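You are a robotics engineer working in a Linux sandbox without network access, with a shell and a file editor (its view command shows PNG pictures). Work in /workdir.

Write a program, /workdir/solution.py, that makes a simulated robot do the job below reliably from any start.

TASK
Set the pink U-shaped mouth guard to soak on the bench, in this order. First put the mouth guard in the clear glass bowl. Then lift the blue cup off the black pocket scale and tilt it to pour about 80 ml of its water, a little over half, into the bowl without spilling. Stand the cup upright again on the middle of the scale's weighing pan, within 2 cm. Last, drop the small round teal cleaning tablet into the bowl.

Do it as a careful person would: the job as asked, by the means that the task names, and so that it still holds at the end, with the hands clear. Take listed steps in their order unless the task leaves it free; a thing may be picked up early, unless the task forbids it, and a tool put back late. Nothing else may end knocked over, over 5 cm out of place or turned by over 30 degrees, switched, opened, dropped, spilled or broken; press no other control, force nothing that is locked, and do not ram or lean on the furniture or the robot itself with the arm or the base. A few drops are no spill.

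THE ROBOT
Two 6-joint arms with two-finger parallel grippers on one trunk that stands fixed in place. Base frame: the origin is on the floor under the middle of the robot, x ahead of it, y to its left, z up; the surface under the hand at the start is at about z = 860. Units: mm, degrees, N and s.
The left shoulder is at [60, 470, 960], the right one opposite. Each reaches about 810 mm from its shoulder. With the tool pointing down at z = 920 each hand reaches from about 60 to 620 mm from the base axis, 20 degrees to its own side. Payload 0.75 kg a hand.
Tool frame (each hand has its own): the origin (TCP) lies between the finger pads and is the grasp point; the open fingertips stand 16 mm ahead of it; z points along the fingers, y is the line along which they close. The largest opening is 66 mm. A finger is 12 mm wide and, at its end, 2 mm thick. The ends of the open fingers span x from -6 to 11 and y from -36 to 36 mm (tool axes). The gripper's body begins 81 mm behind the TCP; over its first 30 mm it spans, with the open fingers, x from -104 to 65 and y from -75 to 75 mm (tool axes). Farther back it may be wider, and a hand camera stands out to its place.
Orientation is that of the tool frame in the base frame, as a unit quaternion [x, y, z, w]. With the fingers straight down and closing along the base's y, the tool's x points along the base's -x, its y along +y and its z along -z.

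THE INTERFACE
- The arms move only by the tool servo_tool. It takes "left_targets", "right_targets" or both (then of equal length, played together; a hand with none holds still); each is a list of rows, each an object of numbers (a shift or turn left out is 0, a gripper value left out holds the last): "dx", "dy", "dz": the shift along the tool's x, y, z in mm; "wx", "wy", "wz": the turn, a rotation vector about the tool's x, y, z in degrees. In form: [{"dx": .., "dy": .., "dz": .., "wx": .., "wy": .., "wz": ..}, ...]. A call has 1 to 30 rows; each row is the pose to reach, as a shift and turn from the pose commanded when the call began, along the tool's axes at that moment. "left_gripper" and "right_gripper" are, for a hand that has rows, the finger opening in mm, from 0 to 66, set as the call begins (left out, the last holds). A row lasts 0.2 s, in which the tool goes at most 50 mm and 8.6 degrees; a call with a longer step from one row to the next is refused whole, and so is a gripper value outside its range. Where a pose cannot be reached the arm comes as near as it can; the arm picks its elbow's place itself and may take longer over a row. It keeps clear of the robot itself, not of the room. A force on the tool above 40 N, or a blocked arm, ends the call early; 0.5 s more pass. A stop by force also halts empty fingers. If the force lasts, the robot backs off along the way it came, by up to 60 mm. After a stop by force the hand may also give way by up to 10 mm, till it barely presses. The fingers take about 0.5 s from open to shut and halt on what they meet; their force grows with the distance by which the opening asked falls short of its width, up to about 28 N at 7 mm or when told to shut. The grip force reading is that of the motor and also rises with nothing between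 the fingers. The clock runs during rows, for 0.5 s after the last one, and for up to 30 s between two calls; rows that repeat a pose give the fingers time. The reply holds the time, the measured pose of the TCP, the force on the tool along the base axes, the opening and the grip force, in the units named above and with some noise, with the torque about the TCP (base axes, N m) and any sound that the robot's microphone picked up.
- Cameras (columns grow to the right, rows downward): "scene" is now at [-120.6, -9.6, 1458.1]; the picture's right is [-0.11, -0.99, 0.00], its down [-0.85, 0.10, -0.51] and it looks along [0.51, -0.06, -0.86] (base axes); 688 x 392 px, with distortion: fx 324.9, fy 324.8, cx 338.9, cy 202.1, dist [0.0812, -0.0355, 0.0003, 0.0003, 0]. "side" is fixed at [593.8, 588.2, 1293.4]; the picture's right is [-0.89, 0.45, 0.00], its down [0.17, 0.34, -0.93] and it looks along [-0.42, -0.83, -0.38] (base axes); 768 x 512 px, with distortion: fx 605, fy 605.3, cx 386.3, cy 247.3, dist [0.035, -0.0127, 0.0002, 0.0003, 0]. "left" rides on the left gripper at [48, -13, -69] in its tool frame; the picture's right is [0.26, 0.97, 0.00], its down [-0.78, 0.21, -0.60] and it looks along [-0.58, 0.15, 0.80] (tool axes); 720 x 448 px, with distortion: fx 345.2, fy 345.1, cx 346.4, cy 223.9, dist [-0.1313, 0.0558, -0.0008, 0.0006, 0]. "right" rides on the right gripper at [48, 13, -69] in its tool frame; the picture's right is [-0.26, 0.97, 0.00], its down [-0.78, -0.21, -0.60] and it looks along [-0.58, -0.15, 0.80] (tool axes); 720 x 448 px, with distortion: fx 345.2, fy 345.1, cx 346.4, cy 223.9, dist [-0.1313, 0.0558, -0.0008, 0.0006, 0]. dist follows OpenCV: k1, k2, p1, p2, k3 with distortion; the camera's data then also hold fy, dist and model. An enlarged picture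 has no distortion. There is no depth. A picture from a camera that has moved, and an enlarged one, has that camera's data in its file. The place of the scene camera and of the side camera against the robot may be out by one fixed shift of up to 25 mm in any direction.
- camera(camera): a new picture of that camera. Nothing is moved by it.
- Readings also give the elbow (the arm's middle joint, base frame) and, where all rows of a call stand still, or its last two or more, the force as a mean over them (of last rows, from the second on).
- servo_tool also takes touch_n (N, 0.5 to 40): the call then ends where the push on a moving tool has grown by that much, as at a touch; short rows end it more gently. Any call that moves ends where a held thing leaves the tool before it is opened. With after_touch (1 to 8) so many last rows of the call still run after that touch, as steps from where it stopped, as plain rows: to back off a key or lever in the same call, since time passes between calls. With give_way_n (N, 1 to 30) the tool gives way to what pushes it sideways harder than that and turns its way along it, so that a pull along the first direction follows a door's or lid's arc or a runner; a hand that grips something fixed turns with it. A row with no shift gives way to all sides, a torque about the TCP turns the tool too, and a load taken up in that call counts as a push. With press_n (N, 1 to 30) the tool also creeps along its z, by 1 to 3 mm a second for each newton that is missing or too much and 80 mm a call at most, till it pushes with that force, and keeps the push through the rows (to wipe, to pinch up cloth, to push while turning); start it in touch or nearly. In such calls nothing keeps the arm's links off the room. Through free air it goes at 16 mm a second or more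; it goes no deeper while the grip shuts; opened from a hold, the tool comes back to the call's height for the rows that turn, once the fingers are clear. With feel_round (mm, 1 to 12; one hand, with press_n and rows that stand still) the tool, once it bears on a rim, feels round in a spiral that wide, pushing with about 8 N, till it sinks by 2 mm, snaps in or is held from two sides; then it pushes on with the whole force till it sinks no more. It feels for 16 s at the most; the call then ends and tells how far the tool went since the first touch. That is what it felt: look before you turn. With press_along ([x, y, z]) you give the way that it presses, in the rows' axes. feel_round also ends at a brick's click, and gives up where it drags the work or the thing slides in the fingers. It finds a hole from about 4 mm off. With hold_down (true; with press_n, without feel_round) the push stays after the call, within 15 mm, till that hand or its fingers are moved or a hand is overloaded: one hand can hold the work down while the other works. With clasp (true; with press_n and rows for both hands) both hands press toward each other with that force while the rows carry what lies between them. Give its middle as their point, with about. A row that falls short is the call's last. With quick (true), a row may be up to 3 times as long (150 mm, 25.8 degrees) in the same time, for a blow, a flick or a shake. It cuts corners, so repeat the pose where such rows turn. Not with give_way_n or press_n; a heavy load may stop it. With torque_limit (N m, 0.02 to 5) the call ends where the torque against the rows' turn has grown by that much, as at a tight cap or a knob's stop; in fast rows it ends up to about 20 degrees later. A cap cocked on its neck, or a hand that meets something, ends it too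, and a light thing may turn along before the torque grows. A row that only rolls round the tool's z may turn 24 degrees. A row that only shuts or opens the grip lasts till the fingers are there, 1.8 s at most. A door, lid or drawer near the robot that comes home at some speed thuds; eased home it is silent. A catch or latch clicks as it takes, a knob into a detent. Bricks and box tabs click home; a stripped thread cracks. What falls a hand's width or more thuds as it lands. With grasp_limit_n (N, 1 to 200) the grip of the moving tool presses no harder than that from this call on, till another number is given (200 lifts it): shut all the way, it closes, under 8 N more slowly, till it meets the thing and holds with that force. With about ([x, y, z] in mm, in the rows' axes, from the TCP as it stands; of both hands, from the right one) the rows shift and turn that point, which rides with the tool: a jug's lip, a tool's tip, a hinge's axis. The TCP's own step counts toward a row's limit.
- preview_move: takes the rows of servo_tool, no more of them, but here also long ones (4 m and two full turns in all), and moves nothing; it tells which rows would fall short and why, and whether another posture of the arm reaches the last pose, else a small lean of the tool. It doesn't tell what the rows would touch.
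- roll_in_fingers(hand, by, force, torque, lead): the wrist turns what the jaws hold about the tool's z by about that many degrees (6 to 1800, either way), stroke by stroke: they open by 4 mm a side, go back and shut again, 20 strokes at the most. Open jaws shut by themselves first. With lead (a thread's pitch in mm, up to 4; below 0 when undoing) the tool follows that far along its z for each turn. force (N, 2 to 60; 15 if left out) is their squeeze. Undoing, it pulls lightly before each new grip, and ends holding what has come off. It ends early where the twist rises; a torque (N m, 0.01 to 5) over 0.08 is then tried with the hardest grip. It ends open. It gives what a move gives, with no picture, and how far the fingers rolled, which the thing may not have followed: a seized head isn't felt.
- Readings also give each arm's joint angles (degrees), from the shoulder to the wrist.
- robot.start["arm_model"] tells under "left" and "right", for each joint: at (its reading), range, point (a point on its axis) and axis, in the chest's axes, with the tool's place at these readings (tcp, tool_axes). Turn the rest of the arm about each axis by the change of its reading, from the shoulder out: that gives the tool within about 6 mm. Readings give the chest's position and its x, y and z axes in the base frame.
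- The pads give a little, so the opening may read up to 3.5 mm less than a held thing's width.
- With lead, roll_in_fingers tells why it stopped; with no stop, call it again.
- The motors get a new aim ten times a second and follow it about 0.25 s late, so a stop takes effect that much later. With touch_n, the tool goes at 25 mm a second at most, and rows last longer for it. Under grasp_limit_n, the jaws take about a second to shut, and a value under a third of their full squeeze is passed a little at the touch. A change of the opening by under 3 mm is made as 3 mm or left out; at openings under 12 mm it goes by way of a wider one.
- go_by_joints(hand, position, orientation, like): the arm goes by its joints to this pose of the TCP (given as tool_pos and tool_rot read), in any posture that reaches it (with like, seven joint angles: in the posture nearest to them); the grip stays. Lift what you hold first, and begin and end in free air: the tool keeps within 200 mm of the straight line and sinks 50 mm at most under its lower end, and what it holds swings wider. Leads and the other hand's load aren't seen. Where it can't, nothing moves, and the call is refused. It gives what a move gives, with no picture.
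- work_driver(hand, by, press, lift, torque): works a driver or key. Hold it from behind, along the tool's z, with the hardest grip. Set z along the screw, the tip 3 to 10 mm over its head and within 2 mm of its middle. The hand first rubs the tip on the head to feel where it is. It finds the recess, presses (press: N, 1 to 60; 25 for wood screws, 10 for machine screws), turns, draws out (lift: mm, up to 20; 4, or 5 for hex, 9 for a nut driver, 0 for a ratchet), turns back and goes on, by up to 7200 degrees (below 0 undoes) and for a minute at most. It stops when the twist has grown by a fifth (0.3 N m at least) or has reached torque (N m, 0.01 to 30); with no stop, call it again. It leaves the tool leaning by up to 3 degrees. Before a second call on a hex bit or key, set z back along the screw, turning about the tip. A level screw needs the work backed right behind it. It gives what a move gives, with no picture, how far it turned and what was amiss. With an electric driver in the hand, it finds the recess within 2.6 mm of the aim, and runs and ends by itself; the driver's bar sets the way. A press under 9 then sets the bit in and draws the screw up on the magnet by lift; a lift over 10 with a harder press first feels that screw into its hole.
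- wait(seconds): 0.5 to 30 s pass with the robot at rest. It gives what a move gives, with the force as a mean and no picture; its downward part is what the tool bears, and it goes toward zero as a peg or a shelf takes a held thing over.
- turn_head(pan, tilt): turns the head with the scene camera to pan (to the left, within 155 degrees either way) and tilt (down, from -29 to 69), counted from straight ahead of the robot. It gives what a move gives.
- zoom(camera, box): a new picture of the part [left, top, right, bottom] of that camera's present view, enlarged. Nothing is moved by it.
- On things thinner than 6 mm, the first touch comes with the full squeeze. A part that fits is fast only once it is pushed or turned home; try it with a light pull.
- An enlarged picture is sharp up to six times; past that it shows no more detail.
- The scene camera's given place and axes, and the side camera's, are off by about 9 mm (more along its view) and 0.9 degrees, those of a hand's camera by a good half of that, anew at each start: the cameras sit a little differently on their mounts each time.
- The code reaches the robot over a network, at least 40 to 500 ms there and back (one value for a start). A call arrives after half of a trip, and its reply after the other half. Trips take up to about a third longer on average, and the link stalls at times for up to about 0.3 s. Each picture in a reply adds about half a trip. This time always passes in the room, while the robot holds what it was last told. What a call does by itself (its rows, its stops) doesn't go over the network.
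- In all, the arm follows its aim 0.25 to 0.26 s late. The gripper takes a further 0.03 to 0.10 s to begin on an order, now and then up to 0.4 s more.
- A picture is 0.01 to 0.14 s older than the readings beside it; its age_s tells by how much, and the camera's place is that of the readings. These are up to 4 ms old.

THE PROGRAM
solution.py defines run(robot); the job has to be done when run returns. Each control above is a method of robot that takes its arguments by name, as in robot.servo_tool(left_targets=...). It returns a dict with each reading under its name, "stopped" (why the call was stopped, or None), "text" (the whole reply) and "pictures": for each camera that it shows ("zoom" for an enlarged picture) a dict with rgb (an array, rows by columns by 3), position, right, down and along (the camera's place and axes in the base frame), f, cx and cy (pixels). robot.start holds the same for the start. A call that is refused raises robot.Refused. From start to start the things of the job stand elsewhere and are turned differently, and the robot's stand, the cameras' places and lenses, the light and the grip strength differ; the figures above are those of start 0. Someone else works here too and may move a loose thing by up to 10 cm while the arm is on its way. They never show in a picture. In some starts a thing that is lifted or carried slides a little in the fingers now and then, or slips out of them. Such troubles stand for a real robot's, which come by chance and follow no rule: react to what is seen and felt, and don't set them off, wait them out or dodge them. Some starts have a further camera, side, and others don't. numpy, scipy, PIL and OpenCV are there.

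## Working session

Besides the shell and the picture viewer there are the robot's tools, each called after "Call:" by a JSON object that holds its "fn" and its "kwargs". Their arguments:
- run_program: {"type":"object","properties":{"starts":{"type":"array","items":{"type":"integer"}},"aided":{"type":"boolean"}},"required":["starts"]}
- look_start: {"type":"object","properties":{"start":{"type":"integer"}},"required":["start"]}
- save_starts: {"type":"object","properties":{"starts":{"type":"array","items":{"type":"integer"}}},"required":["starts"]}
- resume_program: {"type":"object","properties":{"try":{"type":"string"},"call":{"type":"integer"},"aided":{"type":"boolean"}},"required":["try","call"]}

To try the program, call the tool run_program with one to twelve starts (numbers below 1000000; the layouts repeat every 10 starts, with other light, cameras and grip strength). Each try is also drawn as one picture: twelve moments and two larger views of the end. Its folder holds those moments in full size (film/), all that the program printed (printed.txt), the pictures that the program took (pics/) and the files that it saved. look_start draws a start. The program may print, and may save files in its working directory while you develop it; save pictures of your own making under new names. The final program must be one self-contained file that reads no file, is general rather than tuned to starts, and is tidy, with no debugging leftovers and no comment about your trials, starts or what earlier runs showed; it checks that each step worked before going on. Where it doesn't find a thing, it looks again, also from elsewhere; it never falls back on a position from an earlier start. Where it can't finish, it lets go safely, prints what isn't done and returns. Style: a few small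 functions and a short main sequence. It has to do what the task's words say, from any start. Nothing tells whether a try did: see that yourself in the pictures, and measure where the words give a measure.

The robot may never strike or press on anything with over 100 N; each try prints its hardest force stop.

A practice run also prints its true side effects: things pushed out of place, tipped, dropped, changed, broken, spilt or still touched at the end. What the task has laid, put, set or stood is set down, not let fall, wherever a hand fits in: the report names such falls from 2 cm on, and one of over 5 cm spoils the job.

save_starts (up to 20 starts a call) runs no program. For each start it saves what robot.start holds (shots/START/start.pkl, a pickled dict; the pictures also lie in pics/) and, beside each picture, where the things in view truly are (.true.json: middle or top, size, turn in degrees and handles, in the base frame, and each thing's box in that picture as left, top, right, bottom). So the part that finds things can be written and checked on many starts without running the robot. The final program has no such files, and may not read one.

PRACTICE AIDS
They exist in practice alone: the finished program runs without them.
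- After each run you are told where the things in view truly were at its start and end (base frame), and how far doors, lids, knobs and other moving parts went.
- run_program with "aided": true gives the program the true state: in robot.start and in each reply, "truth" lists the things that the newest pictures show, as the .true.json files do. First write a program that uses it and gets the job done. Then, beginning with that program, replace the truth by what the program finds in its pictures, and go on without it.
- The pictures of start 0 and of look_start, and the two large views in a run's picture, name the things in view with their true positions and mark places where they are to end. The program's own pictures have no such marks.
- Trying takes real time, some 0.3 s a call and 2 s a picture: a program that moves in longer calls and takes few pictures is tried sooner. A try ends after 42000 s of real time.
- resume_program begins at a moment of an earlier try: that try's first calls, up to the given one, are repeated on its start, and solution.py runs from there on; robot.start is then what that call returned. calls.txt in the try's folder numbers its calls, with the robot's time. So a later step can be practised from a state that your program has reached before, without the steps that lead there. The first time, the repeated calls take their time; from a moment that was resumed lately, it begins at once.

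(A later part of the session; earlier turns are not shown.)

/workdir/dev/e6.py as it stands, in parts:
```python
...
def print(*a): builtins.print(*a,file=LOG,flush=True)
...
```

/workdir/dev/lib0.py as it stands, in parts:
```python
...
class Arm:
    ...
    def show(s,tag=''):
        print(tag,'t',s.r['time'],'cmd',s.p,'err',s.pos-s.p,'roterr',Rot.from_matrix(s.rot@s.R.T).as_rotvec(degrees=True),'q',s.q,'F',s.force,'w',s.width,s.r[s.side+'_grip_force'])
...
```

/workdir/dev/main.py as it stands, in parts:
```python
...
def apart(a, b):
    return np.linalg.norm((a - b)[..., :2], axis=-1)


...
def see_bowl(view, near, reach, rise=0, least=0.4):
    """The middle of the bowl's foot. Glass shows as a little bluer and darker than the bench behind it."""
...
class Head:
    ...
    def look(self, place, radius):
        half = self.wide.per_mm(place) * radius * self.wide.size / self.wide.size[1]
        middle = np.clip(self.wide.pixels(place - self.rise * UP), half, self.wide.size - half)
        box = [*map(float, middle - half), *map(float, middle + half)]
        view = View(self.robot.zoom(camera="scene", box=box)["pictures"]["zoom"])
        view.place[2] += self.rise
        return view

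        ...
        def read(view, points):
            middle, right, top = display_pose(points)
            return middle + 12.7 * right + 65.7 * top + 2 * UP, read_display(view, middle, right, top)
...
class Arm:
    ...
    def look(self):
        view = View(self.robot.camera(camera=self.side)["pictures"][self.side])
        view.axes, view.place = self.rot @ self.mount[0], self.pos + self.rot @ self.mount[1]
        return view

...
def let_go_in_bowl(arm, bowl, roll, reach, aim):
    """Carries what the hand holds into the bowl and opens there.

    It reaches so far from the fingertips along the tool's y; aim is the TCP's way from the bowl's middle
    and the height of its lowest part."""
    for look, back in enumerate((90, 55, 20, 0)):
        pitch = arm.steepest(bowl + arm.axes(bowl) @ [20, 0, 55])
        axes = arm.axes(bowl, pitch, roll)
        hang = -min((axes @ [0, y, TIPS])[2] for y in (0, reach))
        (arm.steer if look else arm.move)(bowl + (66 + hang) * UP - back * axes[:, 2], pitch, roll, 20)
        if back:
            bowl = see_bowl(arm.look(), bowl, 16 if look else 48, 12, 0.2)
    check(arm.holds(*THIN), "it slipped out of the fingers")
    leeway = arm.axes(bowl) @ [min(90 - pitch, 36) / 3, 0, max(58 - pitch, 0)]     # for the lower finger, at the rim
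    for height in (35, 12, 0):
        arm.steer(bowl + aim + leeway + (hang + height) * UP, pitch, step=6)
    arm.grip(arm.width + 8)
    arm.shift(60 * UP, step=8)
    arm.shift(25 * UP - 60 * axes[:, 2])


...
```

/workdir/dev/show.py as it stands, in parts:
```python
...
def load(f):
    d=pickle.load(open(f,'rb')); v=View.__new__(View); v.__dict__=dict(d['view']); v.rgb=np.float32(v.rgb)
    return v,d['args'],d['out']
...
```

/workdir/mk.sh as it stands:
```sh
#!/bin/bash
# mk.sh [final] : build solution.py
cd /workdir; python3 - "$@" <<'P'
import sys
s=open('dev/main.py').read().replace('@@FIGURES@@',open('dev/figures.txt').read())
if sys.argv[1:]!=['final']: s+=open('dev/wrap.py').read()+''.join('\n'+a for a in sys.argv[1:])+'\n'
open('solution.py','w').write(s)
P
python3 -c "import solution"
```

```bash
cd /workdir/runs; cat > /tmp/ev.py <<'P'
import sys,glob; sys.path.insert(0,'/workdir/dev')
import show; from show import *
f0=show.fit; Q=[0]
def f(*a):
    r=f0(*a); Q[0]=r[2]; return r
show.fit=f
for d in sorted(glob.glob('032_*')):
    out=[]
    for fn in sorted(glob.glob(d+'/v*see_bowl.pkl')):
        v,a,o=load(fn)
        if v.size[0]!=720 or a[1]!=16: continue
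        t=see_bowl(v,a[0],16,12,0); q=Q[0]; t2=see_bowl(v,a[0],8,4,0)
        out.append('%2.0f %3.0f %.2f|%2.0f %3.0f %.2f'%(apart(t,a[0]),t[2]-a[0][2],q,apart(t2,a[0]),t2[2]-a[0][2],Q[0]))
    print(d[-3:],'   '.join(out))
P
python3 /tmp/ev.py
```

```text
200  2   1 0.45| 1   1 0.45    1  -0 0.43| 1  -0 0.43    1   1 0.47| 1   1 0.47    0  -0 0.45| 1  -1 0.46
201  5   6 0.53| 5   5 0.53    1   1 0.48| 2  -1 0.47    4   3 0.53| 4   3 0.49    2   1 0.54| 2   0 0.55
202  3   0 0.42| 3  -0 0.41    2   1 0.43| 3   0 0.40    2   1 0.45| 3   1 0.45    3   1 0.45| 3   1 0.44
203  5  -2 0.45| 5  -3 0.39    3  -0 0.47| 5  -3 0.29    6  -2 0.38| 6  -2 0.37    2  -1 0.40| 3  -1 0.35
204  1  -1 0.34| 1  -1 0.34   13 -13 0.23| 2   1 0.30    3   2 0.46| 3   3 0.43    4   2 0.47| 4   2 0.48
205  1   0 0.41| 0   0 0.41    1   1 0.44| 1   1 0.44    0   1 0.45| 1   1 0.45    0   1 0.50| 0   1 0.50
206  0   1 0.41| 0   1 0.41    0  -0 0.45| 1  -0 0.45    1   1 0.52| 2   1 0.53    0  -0 0.46| 0  -0 0.47
207  2   0 0.46| 3   0 0.47    1  -0 0.49| 2  -0 0.47    2   1 0.50| 3   1 0.50    2   2 0.50| 2   1 0.49
208  4  -7 0.23| 4  -6 0.22    3   8 0.31| 2   7 0.28    1   1 0.38| 1   1 0.38    1   1 0.35| 1   1 0.34
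209  3  -4 0.51| 3  -4 0.49    2  -1 0.42| 3  -0 0.39    2   0 0.42| 4  -1 0.35    2  -2 0.45| 4  -1 0.40
```

```bash
cd /workdir; python3 - <<'P'
s=open('dev/main.py').read()
a='bowl = see_bowl(arm.look(), bowl, 16 if look else 48, 12, 0.2)'
assert a in s
s=s.replace(a,'bowl = see_bowl(arm.look(), bowl, *((8, 6) if look else (48, 12)), 0.2)')
open('dev/main.py','w').write(s)
P
./mk.sh; cd runs; grep -H "Trouble" */printed.txt | cut -c1-150 | tail -40
```

```text
012_start2/printed.txt:Trouble in pouring the water: the left arm was held up.
012_start2/printed.txt:Trouble in pouring the water: the scale's display is not to be seen.
012_start2/printed.txt:Trouble in pouring the water: the cup is not to be seen.
012_start2/printed.txt:Trouble in pouring the water: the scale's display is not to be seen.
012_start2/printed.txt:Trouble in pouring the water: the scale's display is not to be seen.
012_start2/printed.txt:Trouble in pouring the water: the scale's display is not to be seen.
013_start1/printed.txt:Trouble in putting the mouth guard in the bowl: the bowl is not to be seen.
013_start1/printed.txt:Trouble in putting the mouth guard in the bowl: the bowl is not to be seen.
014_start1/printed.txt:Trouble in pouring the water: the cup is not to be seen.
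014_start1/printed.txt:Trouble in pouring the water: the cup is not to be seen.
014_start1/printed.txt:Trouble in pouring the water: the cup is not to be seen.
014_start1/printed.txt:Trouble in pouring the water: the cup is not to be seen.
014_start1/printed.txt:Trouble in pouring the water: the cup is not to be seen.
014_start1/printed.txt:Trouble in pouring the water: the cup is not to be seen.
018_start0/printed.txt:Trouble in dropping the tablet in the bowl: the tablet is not to be seen.
018_start0/printed.txt:Trouble in dropping the tablet in the bowl: the tablet is not to be seen.
018_start0/printed.txt:Trouble in dropping the tablet in the bowl: the tablet is not to be seen.
018_start0/printed.txt:Trouble in dropping the tablet in the bowl: the tablet is not to be seen.
018_start1/printed.txt:Trouble in putting the mouth guard in the bowl: the right arm was held up.
018_start1/printed.txt:    raise Trouble(complaint)
018_start1/printed.txt:<run_path>.Trouble: the right arm was held up
018_start4/printed.txt:Trouble in putting the mouth guard in the bowl: the right arm was held up.
018_start4/printed.txt:    raise Trouble(complaint)
018_start4/printed.txt:<run_path>.Trouble: the right arm was held up
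018_start5/printed.txt:Trouble in putting the mouth guard in the bowl: the right arm was held up.
018_start5/printed.txt:    raise Trouble(complaint)
018_start5/printed.txt:<run_path>.Trouble: the right arm was held up
019_start1/printed.txt:Trouble in dropping the tablet in the bowl: the bowl is not to be seen.
019_start1/printed.txt:Trouble in dropping the tablet in the bowl: the bowl is not to be seen.
019_start1/printed.txt:Trouble in dropping the tablet in the bowl: the right arm was held up.
019_start1/printed.txt:Trouble in dropping the tablet in the bowl: the tablet is not to be seen.
019_start1/printed.txt:Trouble in dropping the tablet in the bowl: the tablet is not to be seen.
019_start1/printed.txt:Trouble in dropping the tablet in the bowl: the tablet is not to be seen.
```

Call:
{"fn": "run_program", "kwargs": {"starts": [310,311,312,313,314,315,316,317,318,319]}}

```text
start 310: the program ran to its end; ended at 224 s after 161 calls; force stops 0; side effects: none; picture: runs/034_start310/film.png
truly, at the start (base frame, mm): mouth guard middle [326.0, -324.0, 865.0], turned 149.0 degrees; glass blending bowl middle [308.0, -86.0, 885.0], turned 104.0 degrees; rinse cup middle [424.0, 125.0, 927.0], turned -95.0 degrees; pocket scale pan top [424.0, 125.0, 879.0], turned -95.0 degrees; cleaning tablet middle [454.0, -318.0, 864.0], turned 163.0 degrees; distilled water bottle cap middle [621.0, 428.0, 1021.0], turned -95.0 degrees; distilled water bottle middle [621.0, 428.0, 943.0], turned -95.0 degrees; battery test button middle [541.0, -335.0, 883.0], slid to -0.0 (shut 0.0, open 3.0); silver ring middle [586.0, 351.0, 867.0], turned -95.0 degrees; press-on nail strip middle [621.0, 539.0, 866.0], turned -95.0 degrees; sunday morning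 lid middle [518.0, -427.0, 884.0], turned to -0.0 degrees (shut 0.0, open 110.0); gold ring middle [616.0, 349.0, 866.0], turned -95.0 degrees; monday morning lid middle [515.0, -453.0, 884.0], turned to -0.0 degrees (shut 0.0, open 110.0); battery tester middle [575.0, -315.0, 877.0], turned -95.0 degrees; jewelry dish middle [601.0, 310.0, 868.0], turned -95.0 degrees; nail polish cap middle [650.0, 637.0, 913.0], turned -95.0 degrees
truly, at the end (base frame, mm): mouth guard middle [309.0, -101.0, 876.0], turned -173.0 degrees; glass blending bowl middle [308.0, -86.0, 885.0], turned 104.0 degrees; rinse cup middle [422.0, 124.0, 927.0], turned -95.0 degrees; pocket scale pan top [423.0, 125.0, 879.0], turned -95.0 degrees; cleaning tablet middle [310.0, -70.0, 872.0], turned 111.0 degrees; tuesday morning lid middle [513.0, -479.0, 884.0], turned to -0.0 degrees (shut 0.0, open 110.0); wednesday morning lid middle [511.0, -505.0, 884.0], turned to -0.0 degrees (shut 0.0, open 110.0); monday morning lid middle [515.0, -453.0, 884.0], turned to -0.0 degrees (shut 0.0, open 110.0); thursday morning lid middle [508.0, -532.0, 884.0], turned to -0.0 degrees (shut 0.0, open 110.0); sunday morning lid middle [518.0, -427.0, 884.0], turned to -0.0 degrees (shut 0.0, open 110.0); distilled water bottle cap middle [621.0, 428.0, 1021.0], turned -95.0 degrees; friday morning lid middle [506.0, -558.0, 884.0], turned to -0.0 degrees (shut 0.0, open 110.0); saturday morning lid middle [504.0, -584.0, 884.0], turned to -0.0 degrees (shut 0.0, open 110.0); morning pill organizer middle [513.0, -506.0, 871.0], turned -95.0 degrees; battery test button middle [541.0, -335.0, 883.0], slid to -0.0 (shut 0.0, open 3.0); distilled water bottle middle [621.0, 428.0, 943.0], turned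 -95.0 degrees
truly, parts that move: battery test button slides from 0 (shut) to 3 (open) mm: -0 at the start, -0 to -0 on the way, -0 at the end; sunday morning lid turns from 0 (shut) to 110 (open) degrees: -0 at the start, -0 to -0 on the way, -0 at the end; monday morning lid turns from 0 (shut) to 110 (open) degrees: -0 at the start, -0 to -0 on the way, -0 at the end; tuesday morning lid turns from 0 (shut) to 110 (open) degrees: -0 at the start, -0 to -0 on the way, -0 at the end; wednesday morning lid turns from 0 (shut) to 110 (open) degrees: -0 at the start, -0 to -0 on the way, -0 at the end; thursday morning lid turns from 0 (shut) to 110 (open) degrees: -0 at the start, -0 to -0 on the way, -0 at the end; friday morning lid turns from 0 (shut) to 110 (open) degrees: -0 at the start, -0 to -0 on the way, -0 at the end; saturday morning lid turns from 0 (shut) to 110 (open) degrees: -0 at the start, -0 to -0 on the way, -0 at the end
Poured 80 g; the cup stands 2 mm off the middle.
Done.

start 311: the program ran to its end; ended at 198 s after 161 calls; force stops 0; side effects: none; picture: runs/034_start311/film.png
truly, at the start (base frame, mm): mouth guard middle [395.0, -142.0, 865.0], turned 158.0 degrees; glass blending bowl middle [491.0, 72.0, 885.0], turned 76.0 degrees; rinse cup middle [478.0, 217.0, 927.0], turned -94.0 degrees; pocket scale pan top [478.0, 217.0, 879.0], turned -94.0 degrees; cleaning tablet middle [492.0, -259.0, 864.0], turned 76.0 degrees; tare button middle [412.0, 187.0, 879.0], slid to -0.0 (shut 0.0, open 3.0); pocket scale middle [458.0, 218.0, 869.0], turned -94.0 degrees; lipstick cap middle [645.0, 165.0, 910.0], turned -94.0 degrees; battery test button middle [605.0, -240.0, 883.0], slid to -0.0 (shut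 0.0, open 3.0); bronzer compact lid middle [638.0, 65.0, 872.0], turned to -0.0 degrees (shut 0.0, open 120.0); lipstick middle [645.0, 165.0, 893.0], turned -94.0 degrees
truly, at the end (base frame, mm): mouth guard middle [489.0, 60.0, 877.0], turned 113.0 degrees; glass blending bowl middle [491.0, 72.0, 885.0], turned 76.0 degrees; rinse cup middle [477.0, 215.0, 927.0], turned -93.0 degrees; pocket scale pan top [478.0, 217.0, 879.0], turned -94.0 degrees; cleaning tablet middle [514.0, 95.0, 875.0], turned -52.0 degrees; saturday morning lid middle [572.0, -490.0, 884.0], turned to -0.0 degrees (shut 0.0, open 110.0); friday morning lid middle [574.0, -464.0, 884.0], turned to -0.0 degrees (shut 0.0, open 110.0); thursday morning lid middle [576.0, -438.0, 884.0], turned to -0.0 degrees (shut 0.0, open 110.0); wednesday morning lid middle [577.0, -411.0, 884.0], turned to -0.0 degrees (shut 0.0, open 110.0); tuesday morning lid middle [579.0, -385.0, 884.0], turned to -0.0 degrees (shut 0.0, open 110.0); distilled water bottle cap middle [670.0, 524.0, 1021.0], turned -94.0 degrees; morning pill organizer middle [580.0, -412.0, 871.0], turned -94.0 degrees; monday morning lid middle [581.0, -359.0, 884.0], turned to -0.0 degrees (shut 0.0, open 110.0); vitamin tablet middle [570.0, -561.0, 867.0], turned -94.0 degrees; tare button middle [412.0, 187.0, 879.0], slid to -0.0 (shut 0.0, open 3.0); sunday morning lid middle [583.0, -332.0, 884.0], turned to -0.0 degrees (shut 0.0, open 110.0)
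truly, parts that move: tare button slides from 0 (shut) to 3 (open) mm: -0 at the start, -0 to -0 on the way, -0 at the end; battery test button slides from 0 (shut) to 3 (open) mm: -0 at the start, -0 to -0 on the way, -0 at the end; bronzer compact lid turns from 0 (shut) to 120 (open) degrees: -0 at the start, -0 to -0 on the way, -0 at the end; saturday morning lid turns from 0 (shut) to 110 (open) degrees: -0 at the start, -0 to -0 on the way, -0 at the end; friday morning lid turns from 0 (shut) to 110 (open) degrees: -0 at the start, -0 to -0 on the way, -0 at the end; thursday morning lid turns from 0 (shut) to 110 (open) degrees: -0 at the start, -0 to -0 on the way, -0 at the end; wednesday morning lid turns from 0 (shut) to 110 (open) degrees: -0 at the start, -0 to -0 on the way, -0 at the end; tuesday morning lid turns from 0 (shut) to 110 (open) degrees: -0 at the start, -0 to -0 on the way, -0 at the end
Poured 77 g; the cup stands 2 mm off the middle.
Done.

start 312: the program ran to its end; ended at 185 s after 161 calls; force stops 0; side effects: none; picture: runs/034_start312/film.png
truly, at the start (base frame, mm): mouth guard middle [246.0, -172.0, 865.0], turned -150.0 degrees; glass blending bowl middle [393.0, -142.0, 885.0], turned 46.0 degrees; rinse cup middle [376.0, 159.0, 927.0], turned -90.0 degrees; pocket scale pan top [376.0, 159.0, 879.0], turned -90.0 degrees; cleaning tablet middle [316.0, -249.0, 864.0], turned -151.0 degrees; tare button middle [312.0, 125.0, 879.0], slid to -0.0 (shut 0.0, open 3.0); pocket scale middle [356.0, 159.0, 869.0], turned -90.0 degrees; battery test button middle [531.0, -289.0, 883.0], slid to -0.0 (shut 0.0, open 3.0); lipstick cap middle [546.0, 117.0, 910.0], turned -90.0 degrees; lipstick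 middle [546.0, 117.0, 893.0], turned -90.0 degrees; bronzer compact lid middle [546.0, 17.0, 872.0], turned to -0.0 degrees (shut 0.0, open 120.0); battery tester middle [564.0, -268.0, 877.0], turned -90.0 degrees; bronzer compact middle [546.0, 17.0, 864.0], turned -90.0 degrees; sunday morning lid middle [515.0, -383.0, 884.0], turned to -0.0 degrees (shut 0.0, open 110.0); monday morning lid middle [515.0, -409.0, 884.0], turned to -0.0 degrees (shut 0.0, open 110.0); tuesday morning lid middle [515.0, -436.0, 884.0], turned to -0.0 degrees (shut 0.0, open 110.0)
truly, at the end (base frame, mm): mouth guard middle [393.0, -142.0, 878.0], turned 105.0 degrees; glass blending bowl middle [393.0, -143.0, 885.0], turned 45.0 degrees; rinse cup middle [373.0, 160.0, 927.0], turned -97.0 degrees; pocket scale pan top [376.0, 159.0, 879.0], turned -90.0 degrees; cleaning tablet middle [402.0, -143.0, 869.0], turned 119.0 degrees; distilled water bottle cap middle [549.0, 477.0, 1021.0], turned -90.0 degrees; distilled water bottle middle [549.0, 477.0, 943.0], turned -90.0 degrees; wednesday morning lid middle [515.0, -462.0, 884.0], turned to -0.0 degrees (shut 0.0, open 110.0); thursday morning lid middle [515.0, -489.0, 884.0], turned to -0.0 degrees (shut 0.0, open 110.0); tuesday morning lid middle [515.0, -436.0, 884.0], turned to -0.0 degrees (shut 0.0, open 110.0); friday morning lid middle [514.0, -515.0, 884.0], turned to -0.0 degrees (shut 0.0, open 110.0); monday morning lid middle [515.0, -409.0, 884.0], turned to -0.0 degrees (shut 0.0, open 110.0); saturday morning lid middle [514.0, -541.0, 884.0], turned to -0.0 degrees (shut 0.0, open 110.0); sunday morning lid middle [515.0, -383.0, 884.0], turned to -0.0 degrees (shut 0.0, open 110.0); morning pill organizer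 middle [517.0, -462.0, 871.0], turned -90.0 degrees; silver ring middle [520.0, 398.0, 867.0], turned -90.0 degrees
truly, parts that move: tare button slides from 0 (shut) to 3 (open) mm: -0 at the start, -0 to -0 on the way, -0 at the end; battery test button slides from 0 (shut) to 3 (open) mm: -0 at the start, -0 to -0 on the way, -0 at the end; bronzer compact lid turns from 0 (shut) to 120 (open) degrees: -0 at the start, -0 to -0 on the way, -0 at the end; sunday morning lid turns from 0 (shut) to 110 (open) degrees: -0 at the start, -0 to -0 on the way, -0 at the end; monday morning lid turns from 0 (shut) to 110 (open) degrees: -0 at the start, -0 to -0 on the way, -0 at the end; tuesday morning lid turns from 0 (shut) to 110 (open) degrees: -0 at the start, -0 to -0 on the way, -0 at the end; wednesday morning lid turns from 0 (shut) to 110 (open) degrees: -0 at the start, -0 to -0 on the way, -0 at the end; thursday morning lid turns from 0 (shut) to 110 (open) degrees: -0 at the start, -0 to -0 on the way, -0 at the end
Poured 84 g; the cup stands 2 mm off the middle.
Done.

start 313: the program ran to its end; ended at 226 s after 161 calls; force stops 0; side effects: none; picture: runs/034_start313/film.png
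truly, at the start (base frame, mm): mouth guard middle [353.0, -203.0, 865.0], turned 67.0 degrees; glass blending bowl middle [356.0, -58.0, 885.0], turned -16.0 degrees; rinse cup middle [373.0, 105.0, 927.0], turned -90.0 degrees; pocket scale pan top [373.0, 105.0, 879.0], turned -90.0 degrees; cleaning tablet middle [325.0, -291.0, 864.0], turned 6.0 degrees; tare button middle [309.0, 71.0, 879.0], slid to -0.0 (shut 0.0, open 3.0); pocket scale middle [353.0, 105.0, 869.0], turned -90.0 degrees; lipstick cap middle [543.0, 66.0, 910.0], turned -90.0 degrees; lipstick middle [543.0, 66.0, 893.0], turned -90.0 degrees; bronzer compact lid middle [543.0, -34.0, 872.0], turned to -0.0 degrees (shut 0.0, open 120.0); bronzer compact middle [543.0, -34.0, 864.0], turned -90.0 degrees; battery test button middle [531.0, -341.0, 883.0], slid to -0.0 (shut 0.0, open 3.0); bangle middle [532.0, 284.0, 867.0], turned -90.0 degrees; battery tester middle [563.0, -319.0, 877.0], turned -90.0 degrees; battery contact spring middle [592.0, -293.0, 887.0], slid to -0.0 (shut 0.0, open 3.0); jewelry dish middle [532.0, 306.0, 868.0], turned -90.0 degrees
truly, at the end (base frame, mm): mouth guard middle [335.0, -8.0, 900.0], turned 115.0 degrees; glass blending bowl middle [356.0, -59.0, 885.0], turned -18.0 degrees; rinse cup middle [372.0, 107.0, 927.0], turned -89.0 degrees; pocket scale pan top [373.0, 105.0, 879.0], turned -90.0 degrees; cleaning tablet middle [360.0, -68.0, 869.0], turned -64.0 degrees; distilled water bottle cap middle [542.0, 426.0, 1021.0], turned -90.0 degrees; distilled water bottle middle [542.0, 426.0, 943.0], turned -90.0 degrees; monday morning lid middle [516.0, -462.0, 884.0], turned to -0.0 degrees (shut 0.0, open 110.0); tuesday morning lid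 middle [516.0, -488.0, 884.0], turned to -0.0 degrees (shut 0.0, open 110.0); sunday morning lid middle [516.0, -435.0, 884.0], turned to -0.0 degrees (shut 0.0, open 110.0); wednesday morning lid middle [516.0, -514.0, 884.0], turned to -0.0 degrees (shut 0.0, open 110.0); thursday morning lid middle [516.0, -541.0, 884.0], turned to -0.0 degrees (shut 0.0, open 110.0); friday morning lid middle [516.0, -567.0, 884.0], turned to -0.0 degrees (shut 0.0, open 110.0); morning pill organizer middle [518.0, -514.0, 871.0], turned -90.0 degrees; saturday morning lid middle [516.0, -594.0, 884.0], turned to -0.0 degrees (shut 0.0, open 110.0); press-on nail strip middle [532.0, 536.0, 866.0], turned -90.0 degrees
truly, parts that move: tare button slides from 0 (shut) to 3 (open) mm: -0 at the start, -0 to -0 on the way, -0 at the end; bronzer compact lid turns from 0 (shut) to 120 (open) degrees: -0 at the start, -0 to -0 on the way, -0 at the end; battery test button slides from 0 (shut) to 3 (open) mm: -0 at the start, -0 to -0 on the way, -0 at the end; battery contact spring slides from 0 (shut) to 3 (open) mm: -0 at the start, -0 to -0 on the way, -0 at the end; monday morning lid turns from 0 (shut) to 110 (open) degrees: -0 at the start, -0 to -0 on the way, -0 at the end; tuesday morning lid turns from 0 (shut) to 110 (open) degrees: -0 at the start, -0 to -0 on the way, -0 at the end; sunday morning lid turns from 0 (shut) to 110 (open) degrees: -0 at the start, -0 to -0 on the way, -0 at the end; wednesday morning lid turns from 0 (shut) to 110 (open) degrees: -0 at the start, -0 to -0 on the way, -0 at the end
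Poured 74 g; the cup stands 1 mm off the middle.
Done.

start 314: the program ran to its end; ended at 214 s after 163 calls; force stops 0; side effects: none; picture: runs/034_start314/film.png
truly, at the start (base frame, mm): mouth guard middle [385.0, -194.0, 865.0], turned -48.0 degrees; glass blending bowl middle [456.0, 90.0, 885.0], turned -173.0 degrees; rinse cup middle [419.0, 290.0, 927.0], turned -92.0 degrees; pocket scale pan top [419.0, 290.0, 879.0], turned -92.0 degrees; cleaning tablet middle [399.0, -87.0, 864.0], turned 52.0 degrees; tare button middle [354.0, 258.0, 879.0], slid to -0.0 (shut 0.0, open 3.0); pocket scale middle [399.0, 290.0, 869.0], turned -92.0 degrees; battery test button middle [558.0, -164.0, 883.0], slid to -0.0 (shut 0.0, open 3.0); lipstick cap middle [587.0, 243.0, 910.0], turned -92.0 degrees; sunday morning lid middle [539.0, -257.0, 884.0], turned to -0.0 degrees (shut 0.0, open 110.0); battery tester middle [591.0, -143.0, 877.0], turned -92.0 degrees; lipstick middle [587.0, 243.0, 893.0], turned -92.0 degrees; monday morning lid middle [538.0, -283.0, 884.0], turned to -0.0 degrees (shut 0.0, open 110.0); bronzer compact lid middle [583.0, 143.0, 872.0], turned to -0.0 degrees (shut 0.0, open 120.0); bronzer compact middle [583.0, 143.0, 864.0], turned -92.0 degrees; tuesday morning lid middle [537.0, -309.0, 884.0], turned to -0.0 degrees (shut 0.0, open 110.0)
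truly, at the end (base frame, mm): mouth guard middle [451.0, 100.0, 877.0], turned -94.0 degrees; glass blending bowl middle [456.0, 90.0, 885.0], turned -173.0 degrees; rinse cup middle [419.0, 293.0, 927.0], turned -93.0 degrees; pocket scale pan top [419.0, 290.0, 879.0], turned -92.0 degrees; cleaning tablet middle [474.0, 105.0, 869.0], turned -27.0 degrees; tare button middle [354.0, 258.0, 879.0], slid to -0.0 (shut 0.0, open 3.0); pocket scale middle [399.0, 290.0, 869.0], turned -92.0 degrees; distilled water bottle cap middle [602.0, 602.0, 1021.0], turned -92.0 degrees; saturday morning lid middle [532.0, -415.0, 884.0], turned to -0.0 degrees (shut 0.0, open 110.0); friday morning lid middle [534.0, -388.0, 884.0], turned to -0.0 degrees (shut 0.0, open 110.0); vitamin tablet middle [533.0, -486.0, 867.0], turned -92.0 degrees; vitamin tablet middle [532.0, -514.0, 867.0], turned -92.0 degrees; thursday morning lid middle [535.0, -362.0, 884.0], turned to -0.0 degrees (shut 0.0, open 110.0); vitamin tablet middle [531.0, -542.0, 867.0], turned -92.0 degrees; tablet dish middle [546.0, -516.0, 868.0], turned -92.0 degrees; wednesday morning lid middle [536.0, -336.0, 884.0], turned to -0.0 degrees (shut 0.0, open 110.0)
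truly, parts that move: tare button slides from 0 (shut) to 3 (open) mm: -0 at the start, -0 to -0 on the way, -0 at the end; battery test button slides from 0 (shut) to 3 (open) mm: -0 at the start, -0 to -0 on the way, -0 at the end; sunday morning lid turns from 0 (shut) to 110 (open) degrees: -0 at the start, -0 to -0 on the way, -0 at the end; monday morning lid turns from 0 (shut) to 110 (open) degrees: -0 at the start, -0 to -0 on the way, -0 at the end; bronzer compact lid turns from 0 (shut) to 120 (open) degrees: -0 at the start, -0 to -0 on the way, -0 at the end; tuesday morning lid turns from 0 (shut) to 110 (open) degrees: -0 at the start, -0 to -0 on the way, -0 at the end; saturday morning lid turns from 0 (shut) to 110 (open) degrees: -0 at the start, -0 to -0 on the way, -0 at the end; friday morning lid turns from 0 (shut) to 110 (open) degrees: -0 at the start, -0 to -0 on the way, -0 at the end
Poured 77 g; the cup stands 3 mm off the middle.
Done.

start 315: the program ran to its end; ended at 229 s after 161 calls; force stops 0; side effects: none; picture: runs/034_start315/film.png
truly, at the start (base frame, mm): mouth guard middle [341.0, -278.0, 865.0], turned -142.0 degrees; glass blending bowl middle [389.0, -14.0, 885.0], turned -135.0 degrees; rinse cup middle [390.0, 165.0, 927.0], turned -86.0 degrees; pocket scale pan top [390.0, 165.0, 879.0], turned -86.0 degrees; cleaning tablet middle [468.0, -180.0, 864.0], turned -39.0 degrees; tare button middle [329.0, 127.0, 879.0], slid to -0.0 (shut 0.0, open 3.0); pocket scale middle [371.0, 164.0, 869.0], turned -86.0 degrees; lipstick cap middle [563.0, 136.0, 910.0], turned -86.0 degrees; lipstick middle [563.0, 136.0, 893.0], turned -86.0 degrees; bronzer compact lid middle [569.0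, 36.0, 872.0], turned to -0.0 degrees (shut 0.0, open 120.0); bronzer compact middle [569.0, 36.0, 864.0], turned -86.0 degrees; battery test button middle [576.0, -271.0, 883.0], slid to -0.0 (shut 0.0, open 3.0); battery tester middle [606.0, -247.0, 877.0], turned -86.0 degrees; bangle middle [539.0, 353.0, 867.0], turned -86.0 degrees; top middle bench drawer middle [435.0, -32.0, 713.0], slid to 0.0 (shut 0.0, open 359.0); battery contact spring middle [634.0, -220.0, 887.0], slid to -0.0 (shut 0.0, open 3.0)
truly, at the end (base frame, mm): mouth guard middle [379.0, -8.0, 877.0], turned 13.0 degrees; glass blending bowl middle [389.0, -14.0, 885.0], turned -135.0 degrees; rinse cup middle [390.0, 166.0, 927.0], turned -87.0 degrees; pocket scale pan top [390.0, 165.0, 879.0], turned -86.0 degrees; cleaning tablet middle [386.0, -14.0, 869.0], turned -118.0 degrees; distilled water bottle cap middle [540.0, 495.0, 1021.0], turned -86.0 degrees; distilled water bottle middle [540.0, 495.0, 943.0], turned -86.0 degrees; silver ring middle [517.0, 413.0, 867.0], turned -86.0 degrees; gold ring middle [547.0, 415.0, 866.0], turned -86.0 degrees; wednesday morning lid middle [571.0, -445.0, 884.0], turned to -0.0 degrees (shut 0.0, open 110.0); thursday morning lid middle [573.0, -471.0, 884.0], turned to -0.0 degrees (shut 0.0, open 110.0); tuesday morning lid middle [569.0, -418.0, 884.0], turned to -0.0 degrees (shut 0.0, open 110.0); friday morning lid middle [574.0, -497.0, 884.0], turned to -0.0 degrees (shut 0.0, open 110.0); press-on nail strip middle [524.0, 604.0, 866.0], turned -86.0 degrees; jewelry dish middle [538.0, 375.0, 868.0], turned -86.0 degrees; monday morning lid middle [568.0, -392.0, 884.0], turned to -0.0 degrees (shut 0.0, open 110.0)
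truly, parts that move: tare button slides from 0 (shut) to 3 (open) mm: -0 at the start, -0 to -0 on the way, -0 at the end; bronzer compact lid turns from 0 (shut) to 120 (open) degrees: -0 at the start, -0 to -0 on the way, -0 at the end; battery test button slides from 0 (shut) to 3 (open) mm: -0 at the start, -0 to -0 on the way, -0 at the end; top middle bench drawer slides from 0 (shut) to 359 (open) mm: 0 at the start, 0 to 0 on the way, 0 at the end; battery contact spring slides from 0 (shut) to 3 (open) mm: -0 at the start, -0 to -0 on the way, -0 at the end; wednesday morning lid turns from 0 (shut) to 110 (open) degrees: -0 at the start, -0 to -0 on the way, -0 at the end; thursday morning lid turns from 0 (shut) to 110 (open) degrees: -0 at the start, -0 to -0 on the way, -0 at the end; tuesday morning lid turns from 0 (shut) to 110 (open) degrees: -0 at the start, -0 to -0 on the way, -0 at the end
Poured 78 g; the cup stands 2 mm off the middle.
Done.

start 316: the program ran to its end; ended at 187 s after 161 calls; force stops 0; side effects: none; picture: runs/034_start316/film.png
truly, at the start (base frame, mm): mouth guard middle [333.0, -308.0, 865.0], turned -123.0 degrees; glass blending bowl middle [375.0, -131.0, 885.0], turned -86.0 degrees; rinse cup middle [440.0, 82.0, 927.0], turned -96.0 degrees; pocket scale pan top [440.0, 82.0, 879.0], turned -96.0 degrees; cleaning tablet middle [478.0, -225.0, 864.0], turned -27.0 degrees; tare button middle [372.0, 55.0, 879.0], slid to -0.0 (shut 0.0, open 3.0); pocket scale middle [420.0, 84.0, 869.0], turned -96.0 degrees; lipstick cap middle [605.0, 25.0, 910.0], turned -96.0 degrees; lipstick middle [605.0, 25.0, 893.0], turned -96.0 degrees; bronzer compact lid middle [595.0, -74.0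, 872.0], turned to -0.0 degrees (shut 0.0, open 120.0); bronzer compact middle [595.0, -74.0, 864.0], turned -96.0 degrees; battery test button middle [552.0, -379.0, 883.0], slid to -0.0 (shut 0.0, open 3.0)
truly, at the end (base frame, mm): mouth guard middle [357.0, -139.0, 878.0], turned -115.0 degrees; glass blending bowl middle [375.0, -131.0, 885.0], turned -86.0 degrees; rinse cup middle [439.0, 83.0, 927.0], turned -96.0 degrees; pocket scale pan top [440.0, 82.0, 879.0], turned -96.0 degrees; cleaning tablet middle [375.0, -134.0, 869.0], turned -95.0 degrees; monday morning lid middle [524.0, -496.0, 884.0], turned to -0.0 degrees (shut 0.0, open 110.0); sunday morning lid middle [527.0, -470.0, 884.0], turned to -0.0 degrees (shut 0.0, open 110.0); tuesday morning lid middle [521.0, -523.0, 884.0], turned to -0.0 degrees (shut 0.0, open 110.0); wednesday morning lid middle [519.0, -549.0, 884.0], turned to -0.0 degrees (shut 0.0, open 110.0); thursday morning lid middle [516.0, -575.0, 884.0], turned to -0.0 degrees (shut 0.0, open 110.0); friday morning lid middle [513.0, -602.0, 884.0], turned to -0.0 degrees (shut 0.0, open 110.0); morning pill organizer middle [521.0, -549.0, 871.0], turned -96.0 degrees; distilled water bottle cap middle [641.0, 383.0, 1021.0], turned -96.0 degrees; saturday morning lid middle [511.0, -628.0, 884.0], turned to -0.0 degrees (shut 0.0, open 110.0); battery test button middle [552.0, -379.0, 883.0], slid to -0.0 (shut 0.0, open 3.0); distilled water bottle middle [641.0, 383.0, 943.0], turned -96.0 degrees
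truly, parts that move: tare button slides from 0 (shut) to 3 (open) mm: -0 at the start, -0 to -0 on the way, -0 at the end; bronzer compact lid turns from 0 (shut) to 120 (open) degrees: -0 at the start, -0 to -0 on the way, -0 at the end; battery test button slides from 0 (shut) to 3 (open) mm: -0 at the start, -0 to -0 on the way, -0 at the end; monday morning lid turns from 0 (shut) to 110 (open) degrees: -0 at the start, -0 to -0 on the way, -0 at the end; sunday morning lid turns from 0 (shut) to 110 (open) degrees: -0 at the start, -0 to -0 on the way, -0 at the end; tuesday morning lid turns from 0 (shut) to 110 (open) degrees: -0 at the start, -0 to -0 on the way, -0 at the end; wednesday morning lid turns from 0 (shut) to 110 (open) degrees: -0 at the start, -0 to -0 on the way, -0 at the end; thursday morning lid turns from 0 (shut) to 110 (open) degrees: -0 at the start, -0 to -0 on the way, -0 at the end
Poured 83 g; the cup stands 1 mm off the middle.
Done.

start 317: the program ran to its end; ended at 245 s after 161 calls; force stops 0; side effects: none; picture: runs/034_start317/film.png
truly, at the start (base frame, mm): mouth guard middle [314.0, -203.0, 865.0], turned -169.0 degrees; glass blending bowl middle [450.0, -113.0, 885.0], turned 129.0 degrees; rinse cup middle [420.0, 127.0, 927.0], turned -85.0 degrees; pocket scale pan top [420.0, 127.0, 879.0], turned -85.0 degrees; cleaning tablet middle [425.0, -250.0, 864.0], turned 18.0 degrees; tare button middle [358.0, 88.0, 879.0], slid to -0.0 (shut 0.0, open 3.0); pocket scale middle [400.0, 125.0, 869.0], turned -85.0 degrees; lipstick cap middle [592.0, 100.0, 910.0], turned -85.0 degrees; lipstick middle [592.0, 100.0, 893.0], turned -85.0 degrees; bronzer compact lid middle [600.0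, 1.0, 872.0], turned to -0.0 degrees (shut 0.0, open 120.0); bronzer compact middle [600.0, 1.0, 864.0], turned -85.0 degrees; battery test button middle [612.0, -306.0, 883.0], slid to -0.0 (shut 0.0, open 3.0); battery tester middle [642.0, -282.0, 877.0], turned -85.0 degrees; sunday morning lid middle [604.0, -401.0, 884.0], turned to -0.0 degrees (shut 0.0, open 110.0)
truly, at the end (base frame, mm): mouth guard middle [454.0, -117.0, 877.0], turned 163.0 degrees; glass blending bowl middle [448.0, -115.0, 885.0], turned 129.0 degrees; rinse cup middle [417.0, 128.0, 927.0], turned -86.0 degrees; pocket scale pan top [420.0, 127.0, 879.0], turned -85.0 degrees; cleaning tablet middle [449.0, -119.0, 869.0], turned -57.0 degrees; distilled water bottle cap middle [564.0, 459.0, 1021.0], turned -85.0 degrees; distilled water bottle middle [564.0, 459.0, 943.0], turned -85.0 degrees; silver ring middle [542.0, 377.0, 867.0], turned -85.0 degrees; press-on nail strip middle [545.0, 568.0, 866.0], turned -85.0 degrees; gold ring middle [572.0, 380.0, 866.0], turned -85.0 degrees; nail polish cap middle [557.0, 669.0, 913.0], turned -85.0 degrees; jewelry dish middle [563.0, 339.0, 868.0], turned -85.0 degrees; tuesday morning lid middle [608.0, -454.0, 884.0], turned to -0.0 degrees (shut 0.0, open 110.0); monday morning lid middle [606.0, -427.0, 884.0], turned to -0.0 degrees (shut 0.0, open 110.0); wednesday morning lid middle [610.0, -480.0, 884.0], turned to -0.0 degrees (shut 0.0, open 110.0); sunday morning lid middle [604.0, -401.0, 884.0], turned to -0.0 degrees (shut 0.0, open 110.0)
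truly, parts that move: tare button slides from 0 (shut) to 3 (open) mm: -0 at the start, -0 to -0 on the way, -0 at the end; bronzer compact lid turns from 0 (shut) to 120 (open) degrees: -0 at the start, -0 to -0 on the way, -0 at the end; battery test button slides from 0 (shut) to 3 (open) mm: -0 at the start, -0 to -0 on the way, -0 at the end; sunday morning lid turns from 0 (shut) to 110 (open) degrees: -0 at the start, -0 to -0 on the way, -0 at the end; tuesday morning lid turns from 0 (shut) to 110 (open) degrees: -0 at the start, -0 to -0 on the way, -0 at the end; monday morning lid turns from 0 (shut) to 110 (open) degrees: -0 at the start, -0 to -0 on the way, -0 at the end; wednesday morning lid turns from 0 (shut) to 110 (open) degrees: -0 at the start, -0 to -0 on the way, -0 at the end; thursday morning lid turns from 0 (shut) to 110 (open) degrees: -0 at the start, -0 to -0 on the way, -0 at the end
Poured 79 g; the cup stands 2 mm off the middle.
Done.

start 318: the program ran to its end; ended at 192 s after 161 calls; force stops 0; side effects: none; picture: runs/034_start318/film.png
truly, at the start (base frame, mm): mouth guard middle [281.0, -207.0, 865.0], turned 0.0 degrees; glass blending bowl middle [417.0, -36.0, 885.0], turned 127.0 degrees; rinse cup middle [444.0, 135.0, 927.0], turned -96.0 degrees; pocket scale pan top [444.0, 135.0, 879.0], turned -96.0 degrees; cleaning tablet middle [441.0, -192.0, 864.0], turned -107.0 degrees; tare button middle [377.0, 108.0, 879.0], slid to -0.0 (shut 0.0, open 3.0); pocket scale middle [424.0, 137.0, 869.0], turned -96.0 degrees; lipstick cap middle [609.0, 79.0, 910.0], turned -96.0 degrees; lipstick middle [609.0, 79.0, 893.0], turned -96.0 degrees; bronzer compact lid middle [599.0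, -21.0, 872.0], turned to -0.0 degrees (shut 0.0, open 120.0); bronzer compact middle [599.0, -21.0, 864.0], turned -96.0 degrees; battery test button middle [557.0, -325.0, 883.0], slid to -0.0 (shut 0.0, open 3.0); top middle bench drawer middle [457.0, -67.0, 713.0], slid to 0.0 (shut 0.0, open 359.0)
truly, at the end (base frame, mm): mouth guard middle [412.0, -39.0, 876.0], turned -159.0 degrees; glass blending bowl middle [414.0, -40.0, 885.0], turned 126.0 degrees; rinse cup middle [444.0, 138.0, 927.0], turned -95.0 degrees; pocket scale pan top [444.0, 135.0, 879.0], turned -96.0 degrees; cleaning tablet middle [415.0, -46.0, 869.0], turned 178.0 degrees; wednesday morning lid middle [524.0, -496.0, 884.0], turned to -0.0 degrees (shut 0.0, open 110.0); tuesday morning lid middle [527.0, -470.0, 884.0], turned to -0.0 degrees (shut 0.0, open 110.0); thursday morning lid middle [522.0, -522.0, 884.0], turned to -0.0 degrees (shut 0.0, open 110.0); monday morning lid middle [529.0, -443.0, 884.0], turned to -0.0 degrees (shut 0.0, open 110.0); friday morning lid middle [519.0, -548.0, 884.0], turned to -0.0 degrees (shut 0.0, open 110.0); sunday morning lid middle [532.0, -417.0, 884.0], turned to -0.0 degrees (shut 0.0, open 110.0); saturday morning lid middle [516.0, -575.0, 884.0], turned to -0.0 degrees (shut 0.0, open 110.0); morning pill organizer middle [527.0, -496.0, 871.0], turned -96.0 degrees; distilled water bottle cap middle [645.0, 437.0, 1021.0], turned -96.0 degrees; battery test button middle [557.0, -325.0, 883.0], slid to -0.0 (shut 0.0, open 3.0); distilled water bottle middle [645.0, 437.0, 943.0], turned -96.0 degrees
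truly, parts that move: tare button slides from 0 (shut) to 3 (open) mm: -0 at the start, -0 to -0 on the way, -0 at the end; bronzer compact lid turns from 0 (shut) to 120 (open) degrees: -0 at the start, -0 to -0 on the way, -0 at the end; battery test button slides from 0 (shut) to 3 (open) mm: -0 at the start, -0 to -0 on the way, -0 at the end; top middle bench drawer slides from 0 (shut) to 359 (open) mm: 0 at the start, 0 to 0 on the way, 0 at the end; wednesday morning lid turns from 0 (shut) to 110 (open) degrees: -0 at the start, -0 to -0 on the way, -0 at the end; tuesday morning lid turns from 0 (shut) to 110 (open) degrees: -0 at the start, -0 to -0 on the way, -0 at the end; thursday morning lid turns from 0 (shut) to 110 (open) degrees: -0 at the start, -0 to -0 on the way, -0 at the end; monday morning lid turns from 0 (shut) to 110 (open) degrees: -0 at the start, -0 to -0 on the way, -0 at the end
Poured 75 g; the cup stands 3 mm off the middle.
Done.

start 319: the program ran to its end; ended at 98 s after 78 calls; force stops 0; side effects: none; picture: runs/034_start319/film.png
truly, at the start (base frame, mm): mouth guard middle [334.0, -33.0, 865.0], turned 71.0 degrees; glass blending bowl middle [516.0, -42.0, 885.0], turned 119.0 degrees; rinse cup middle [398.0, 219.0, 927.0], turned -85.0 degrees; pocket scale pan top [398.0, 219.0, 879.0], turned -85.0 degrees; cleaning tablet middle [399.0, -224.0, 864.0], turned -132.0 degrees; tare button middle [337.0, 180.0, 879.0], slid to -0.0 (shut 0.0, open 3.0); pocket scale middle [378.0, 217.0, 869.0], turned -85.0 degrees; lipstick cap middle [570.0, 193.0, 910.0], turned -85.0 degrees; lipstick middle [570.0, 193.0, 893.0], turned -85.0 degrees; bronzer compact lid middle [578.0, 93.0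, 872.0], turned to -0.0 degrees (shut 0.0, open 120.0); bronzer compact middle [578.0, 93.0, 864.0], turned -85.0 degrees; battery test button middle [591.0, -214.0, 883.0], slid to -0.0 (shut 0.0, open 3.0); battery tester middle [621.0, -190.0, 877.0], turned -85.0 degrees; sunday morning lid middle [583.0, -309.0, 884.0], turned to -0.0 degrees (shut 0.0, open 110.0); top middle bench drawer middle [446.0, 22.0, 713.0], slid to 0.0 (shut 0.0, open 359.0)
truly, at the end (base frame, mm): mouth guard middle [334.0, -33.0, 865.0], turned 71.0 degrees; glass blending bowl middle [516.0, -42.0, 885.0], turned 119.0 degrees; rinse cup middle [398.0, 219.0, 927.0], turned -85.0 degrees; pocket scale pan top [398.0, 219.0, 879.0], turned -85.0 degrees; cleaning tablet middle [399.0, -224.0, 864.0], turned -132.0 degrees; distilled water bottle cap middle [541.0, 551.0, 1021.0], turned -85.0 degrees; distilled water bottle middle [541.0, 551.0, 943.0], turned -85.0 degrees; silver ring middle [520.0, 469.0, 867.0], turned -85.0 degrees; jewelry dish middle [541.0, 431.0, 868.0], turned -85.0 degrees; gold ring middle [550.0, 472.0, 866.0], turned -85.0 degrees; bangle middle [543.0, 409.0, 867.0], turned -85.0 degrees; pocket scale middle [378.0, 217.0, 869.0], turned -85.0 degrees; friday morning lid middle [594.0, -440.0, 884.0], turned to -0.0 degrees (shut 0.0, open 110.0); saturday morning lid middle [596.0, -467.0, 884.0], turned to -0.0 degrees (shut 0.0, open 110.0); thursday morning lid middle [592.0, -414.0, 884.0], turned to -0.0 degrees (shut 0.0, open 110.0); wednesday morning lid middle [590.0, -388.0, 884.0], turned to -0.0 degrees (shut 0.0, open 110.0)
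truly, parts that move: tare button slides from 0 (shut) to 3 (open) mm: -0 at the start, -0 to -0 on the way, -0 at the end; bronzer compact lid turns from 0 (shut) to 120 (open) degrees: -0 at the start, -0 to -0 on the way, -0 at the end; battery test button slides from 0 (shut) to 3 (open) mm: -0 at the start, -0 to -0 on the way, -0 at the end; sunday morning lid turns from 0 (shut) to 110 (open) degrees: -0 at the start, -0 to -0 on the way, -0 at the end; top middle bench drawer slides from 0 (shut) to 359 (open) mm: 0 at the start, 0 to 0 on the way, 0 at the end; friday morning lid turns from 0 (shut) to 110 (open) degrees: -0 at the start, -0 to -0 on the way, -0 at the end; saturday morning lid turns from 0 (shut) to 110 (open) degrees: -0 at the start, -0 to -0 on the way, -0 at the end; thursday morning lid turns from 0 (shut) to 110 (open) degrees: -0 at the start, -0 to -0 on the way, -0 at the end
Trouble in putting the mouth guard in the bowl: the mouth guard is not to be seen.
Trouble in putting the mouth guard in the bowl: the mouth guard is not to be seen.
Trouble in putting the mouth guard in the bowl: the mouth guard is not to be seen.
Trouble in putting the mouth guard in the bowl: the mouth guard is not to be seen.
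Trouble in putting the mouth guard in the bowl: the mouth guard is not to be seen.
Trouble in putting the mouth guard in the bowl: the mouth guard is not to be seen.
Trouble in putting the mouth guard in the bowl: the mouth guard is not to be seen.
Not done: putting the mouth guard in the bowl, pouring the water, dropping the tablet in the bowl.
```

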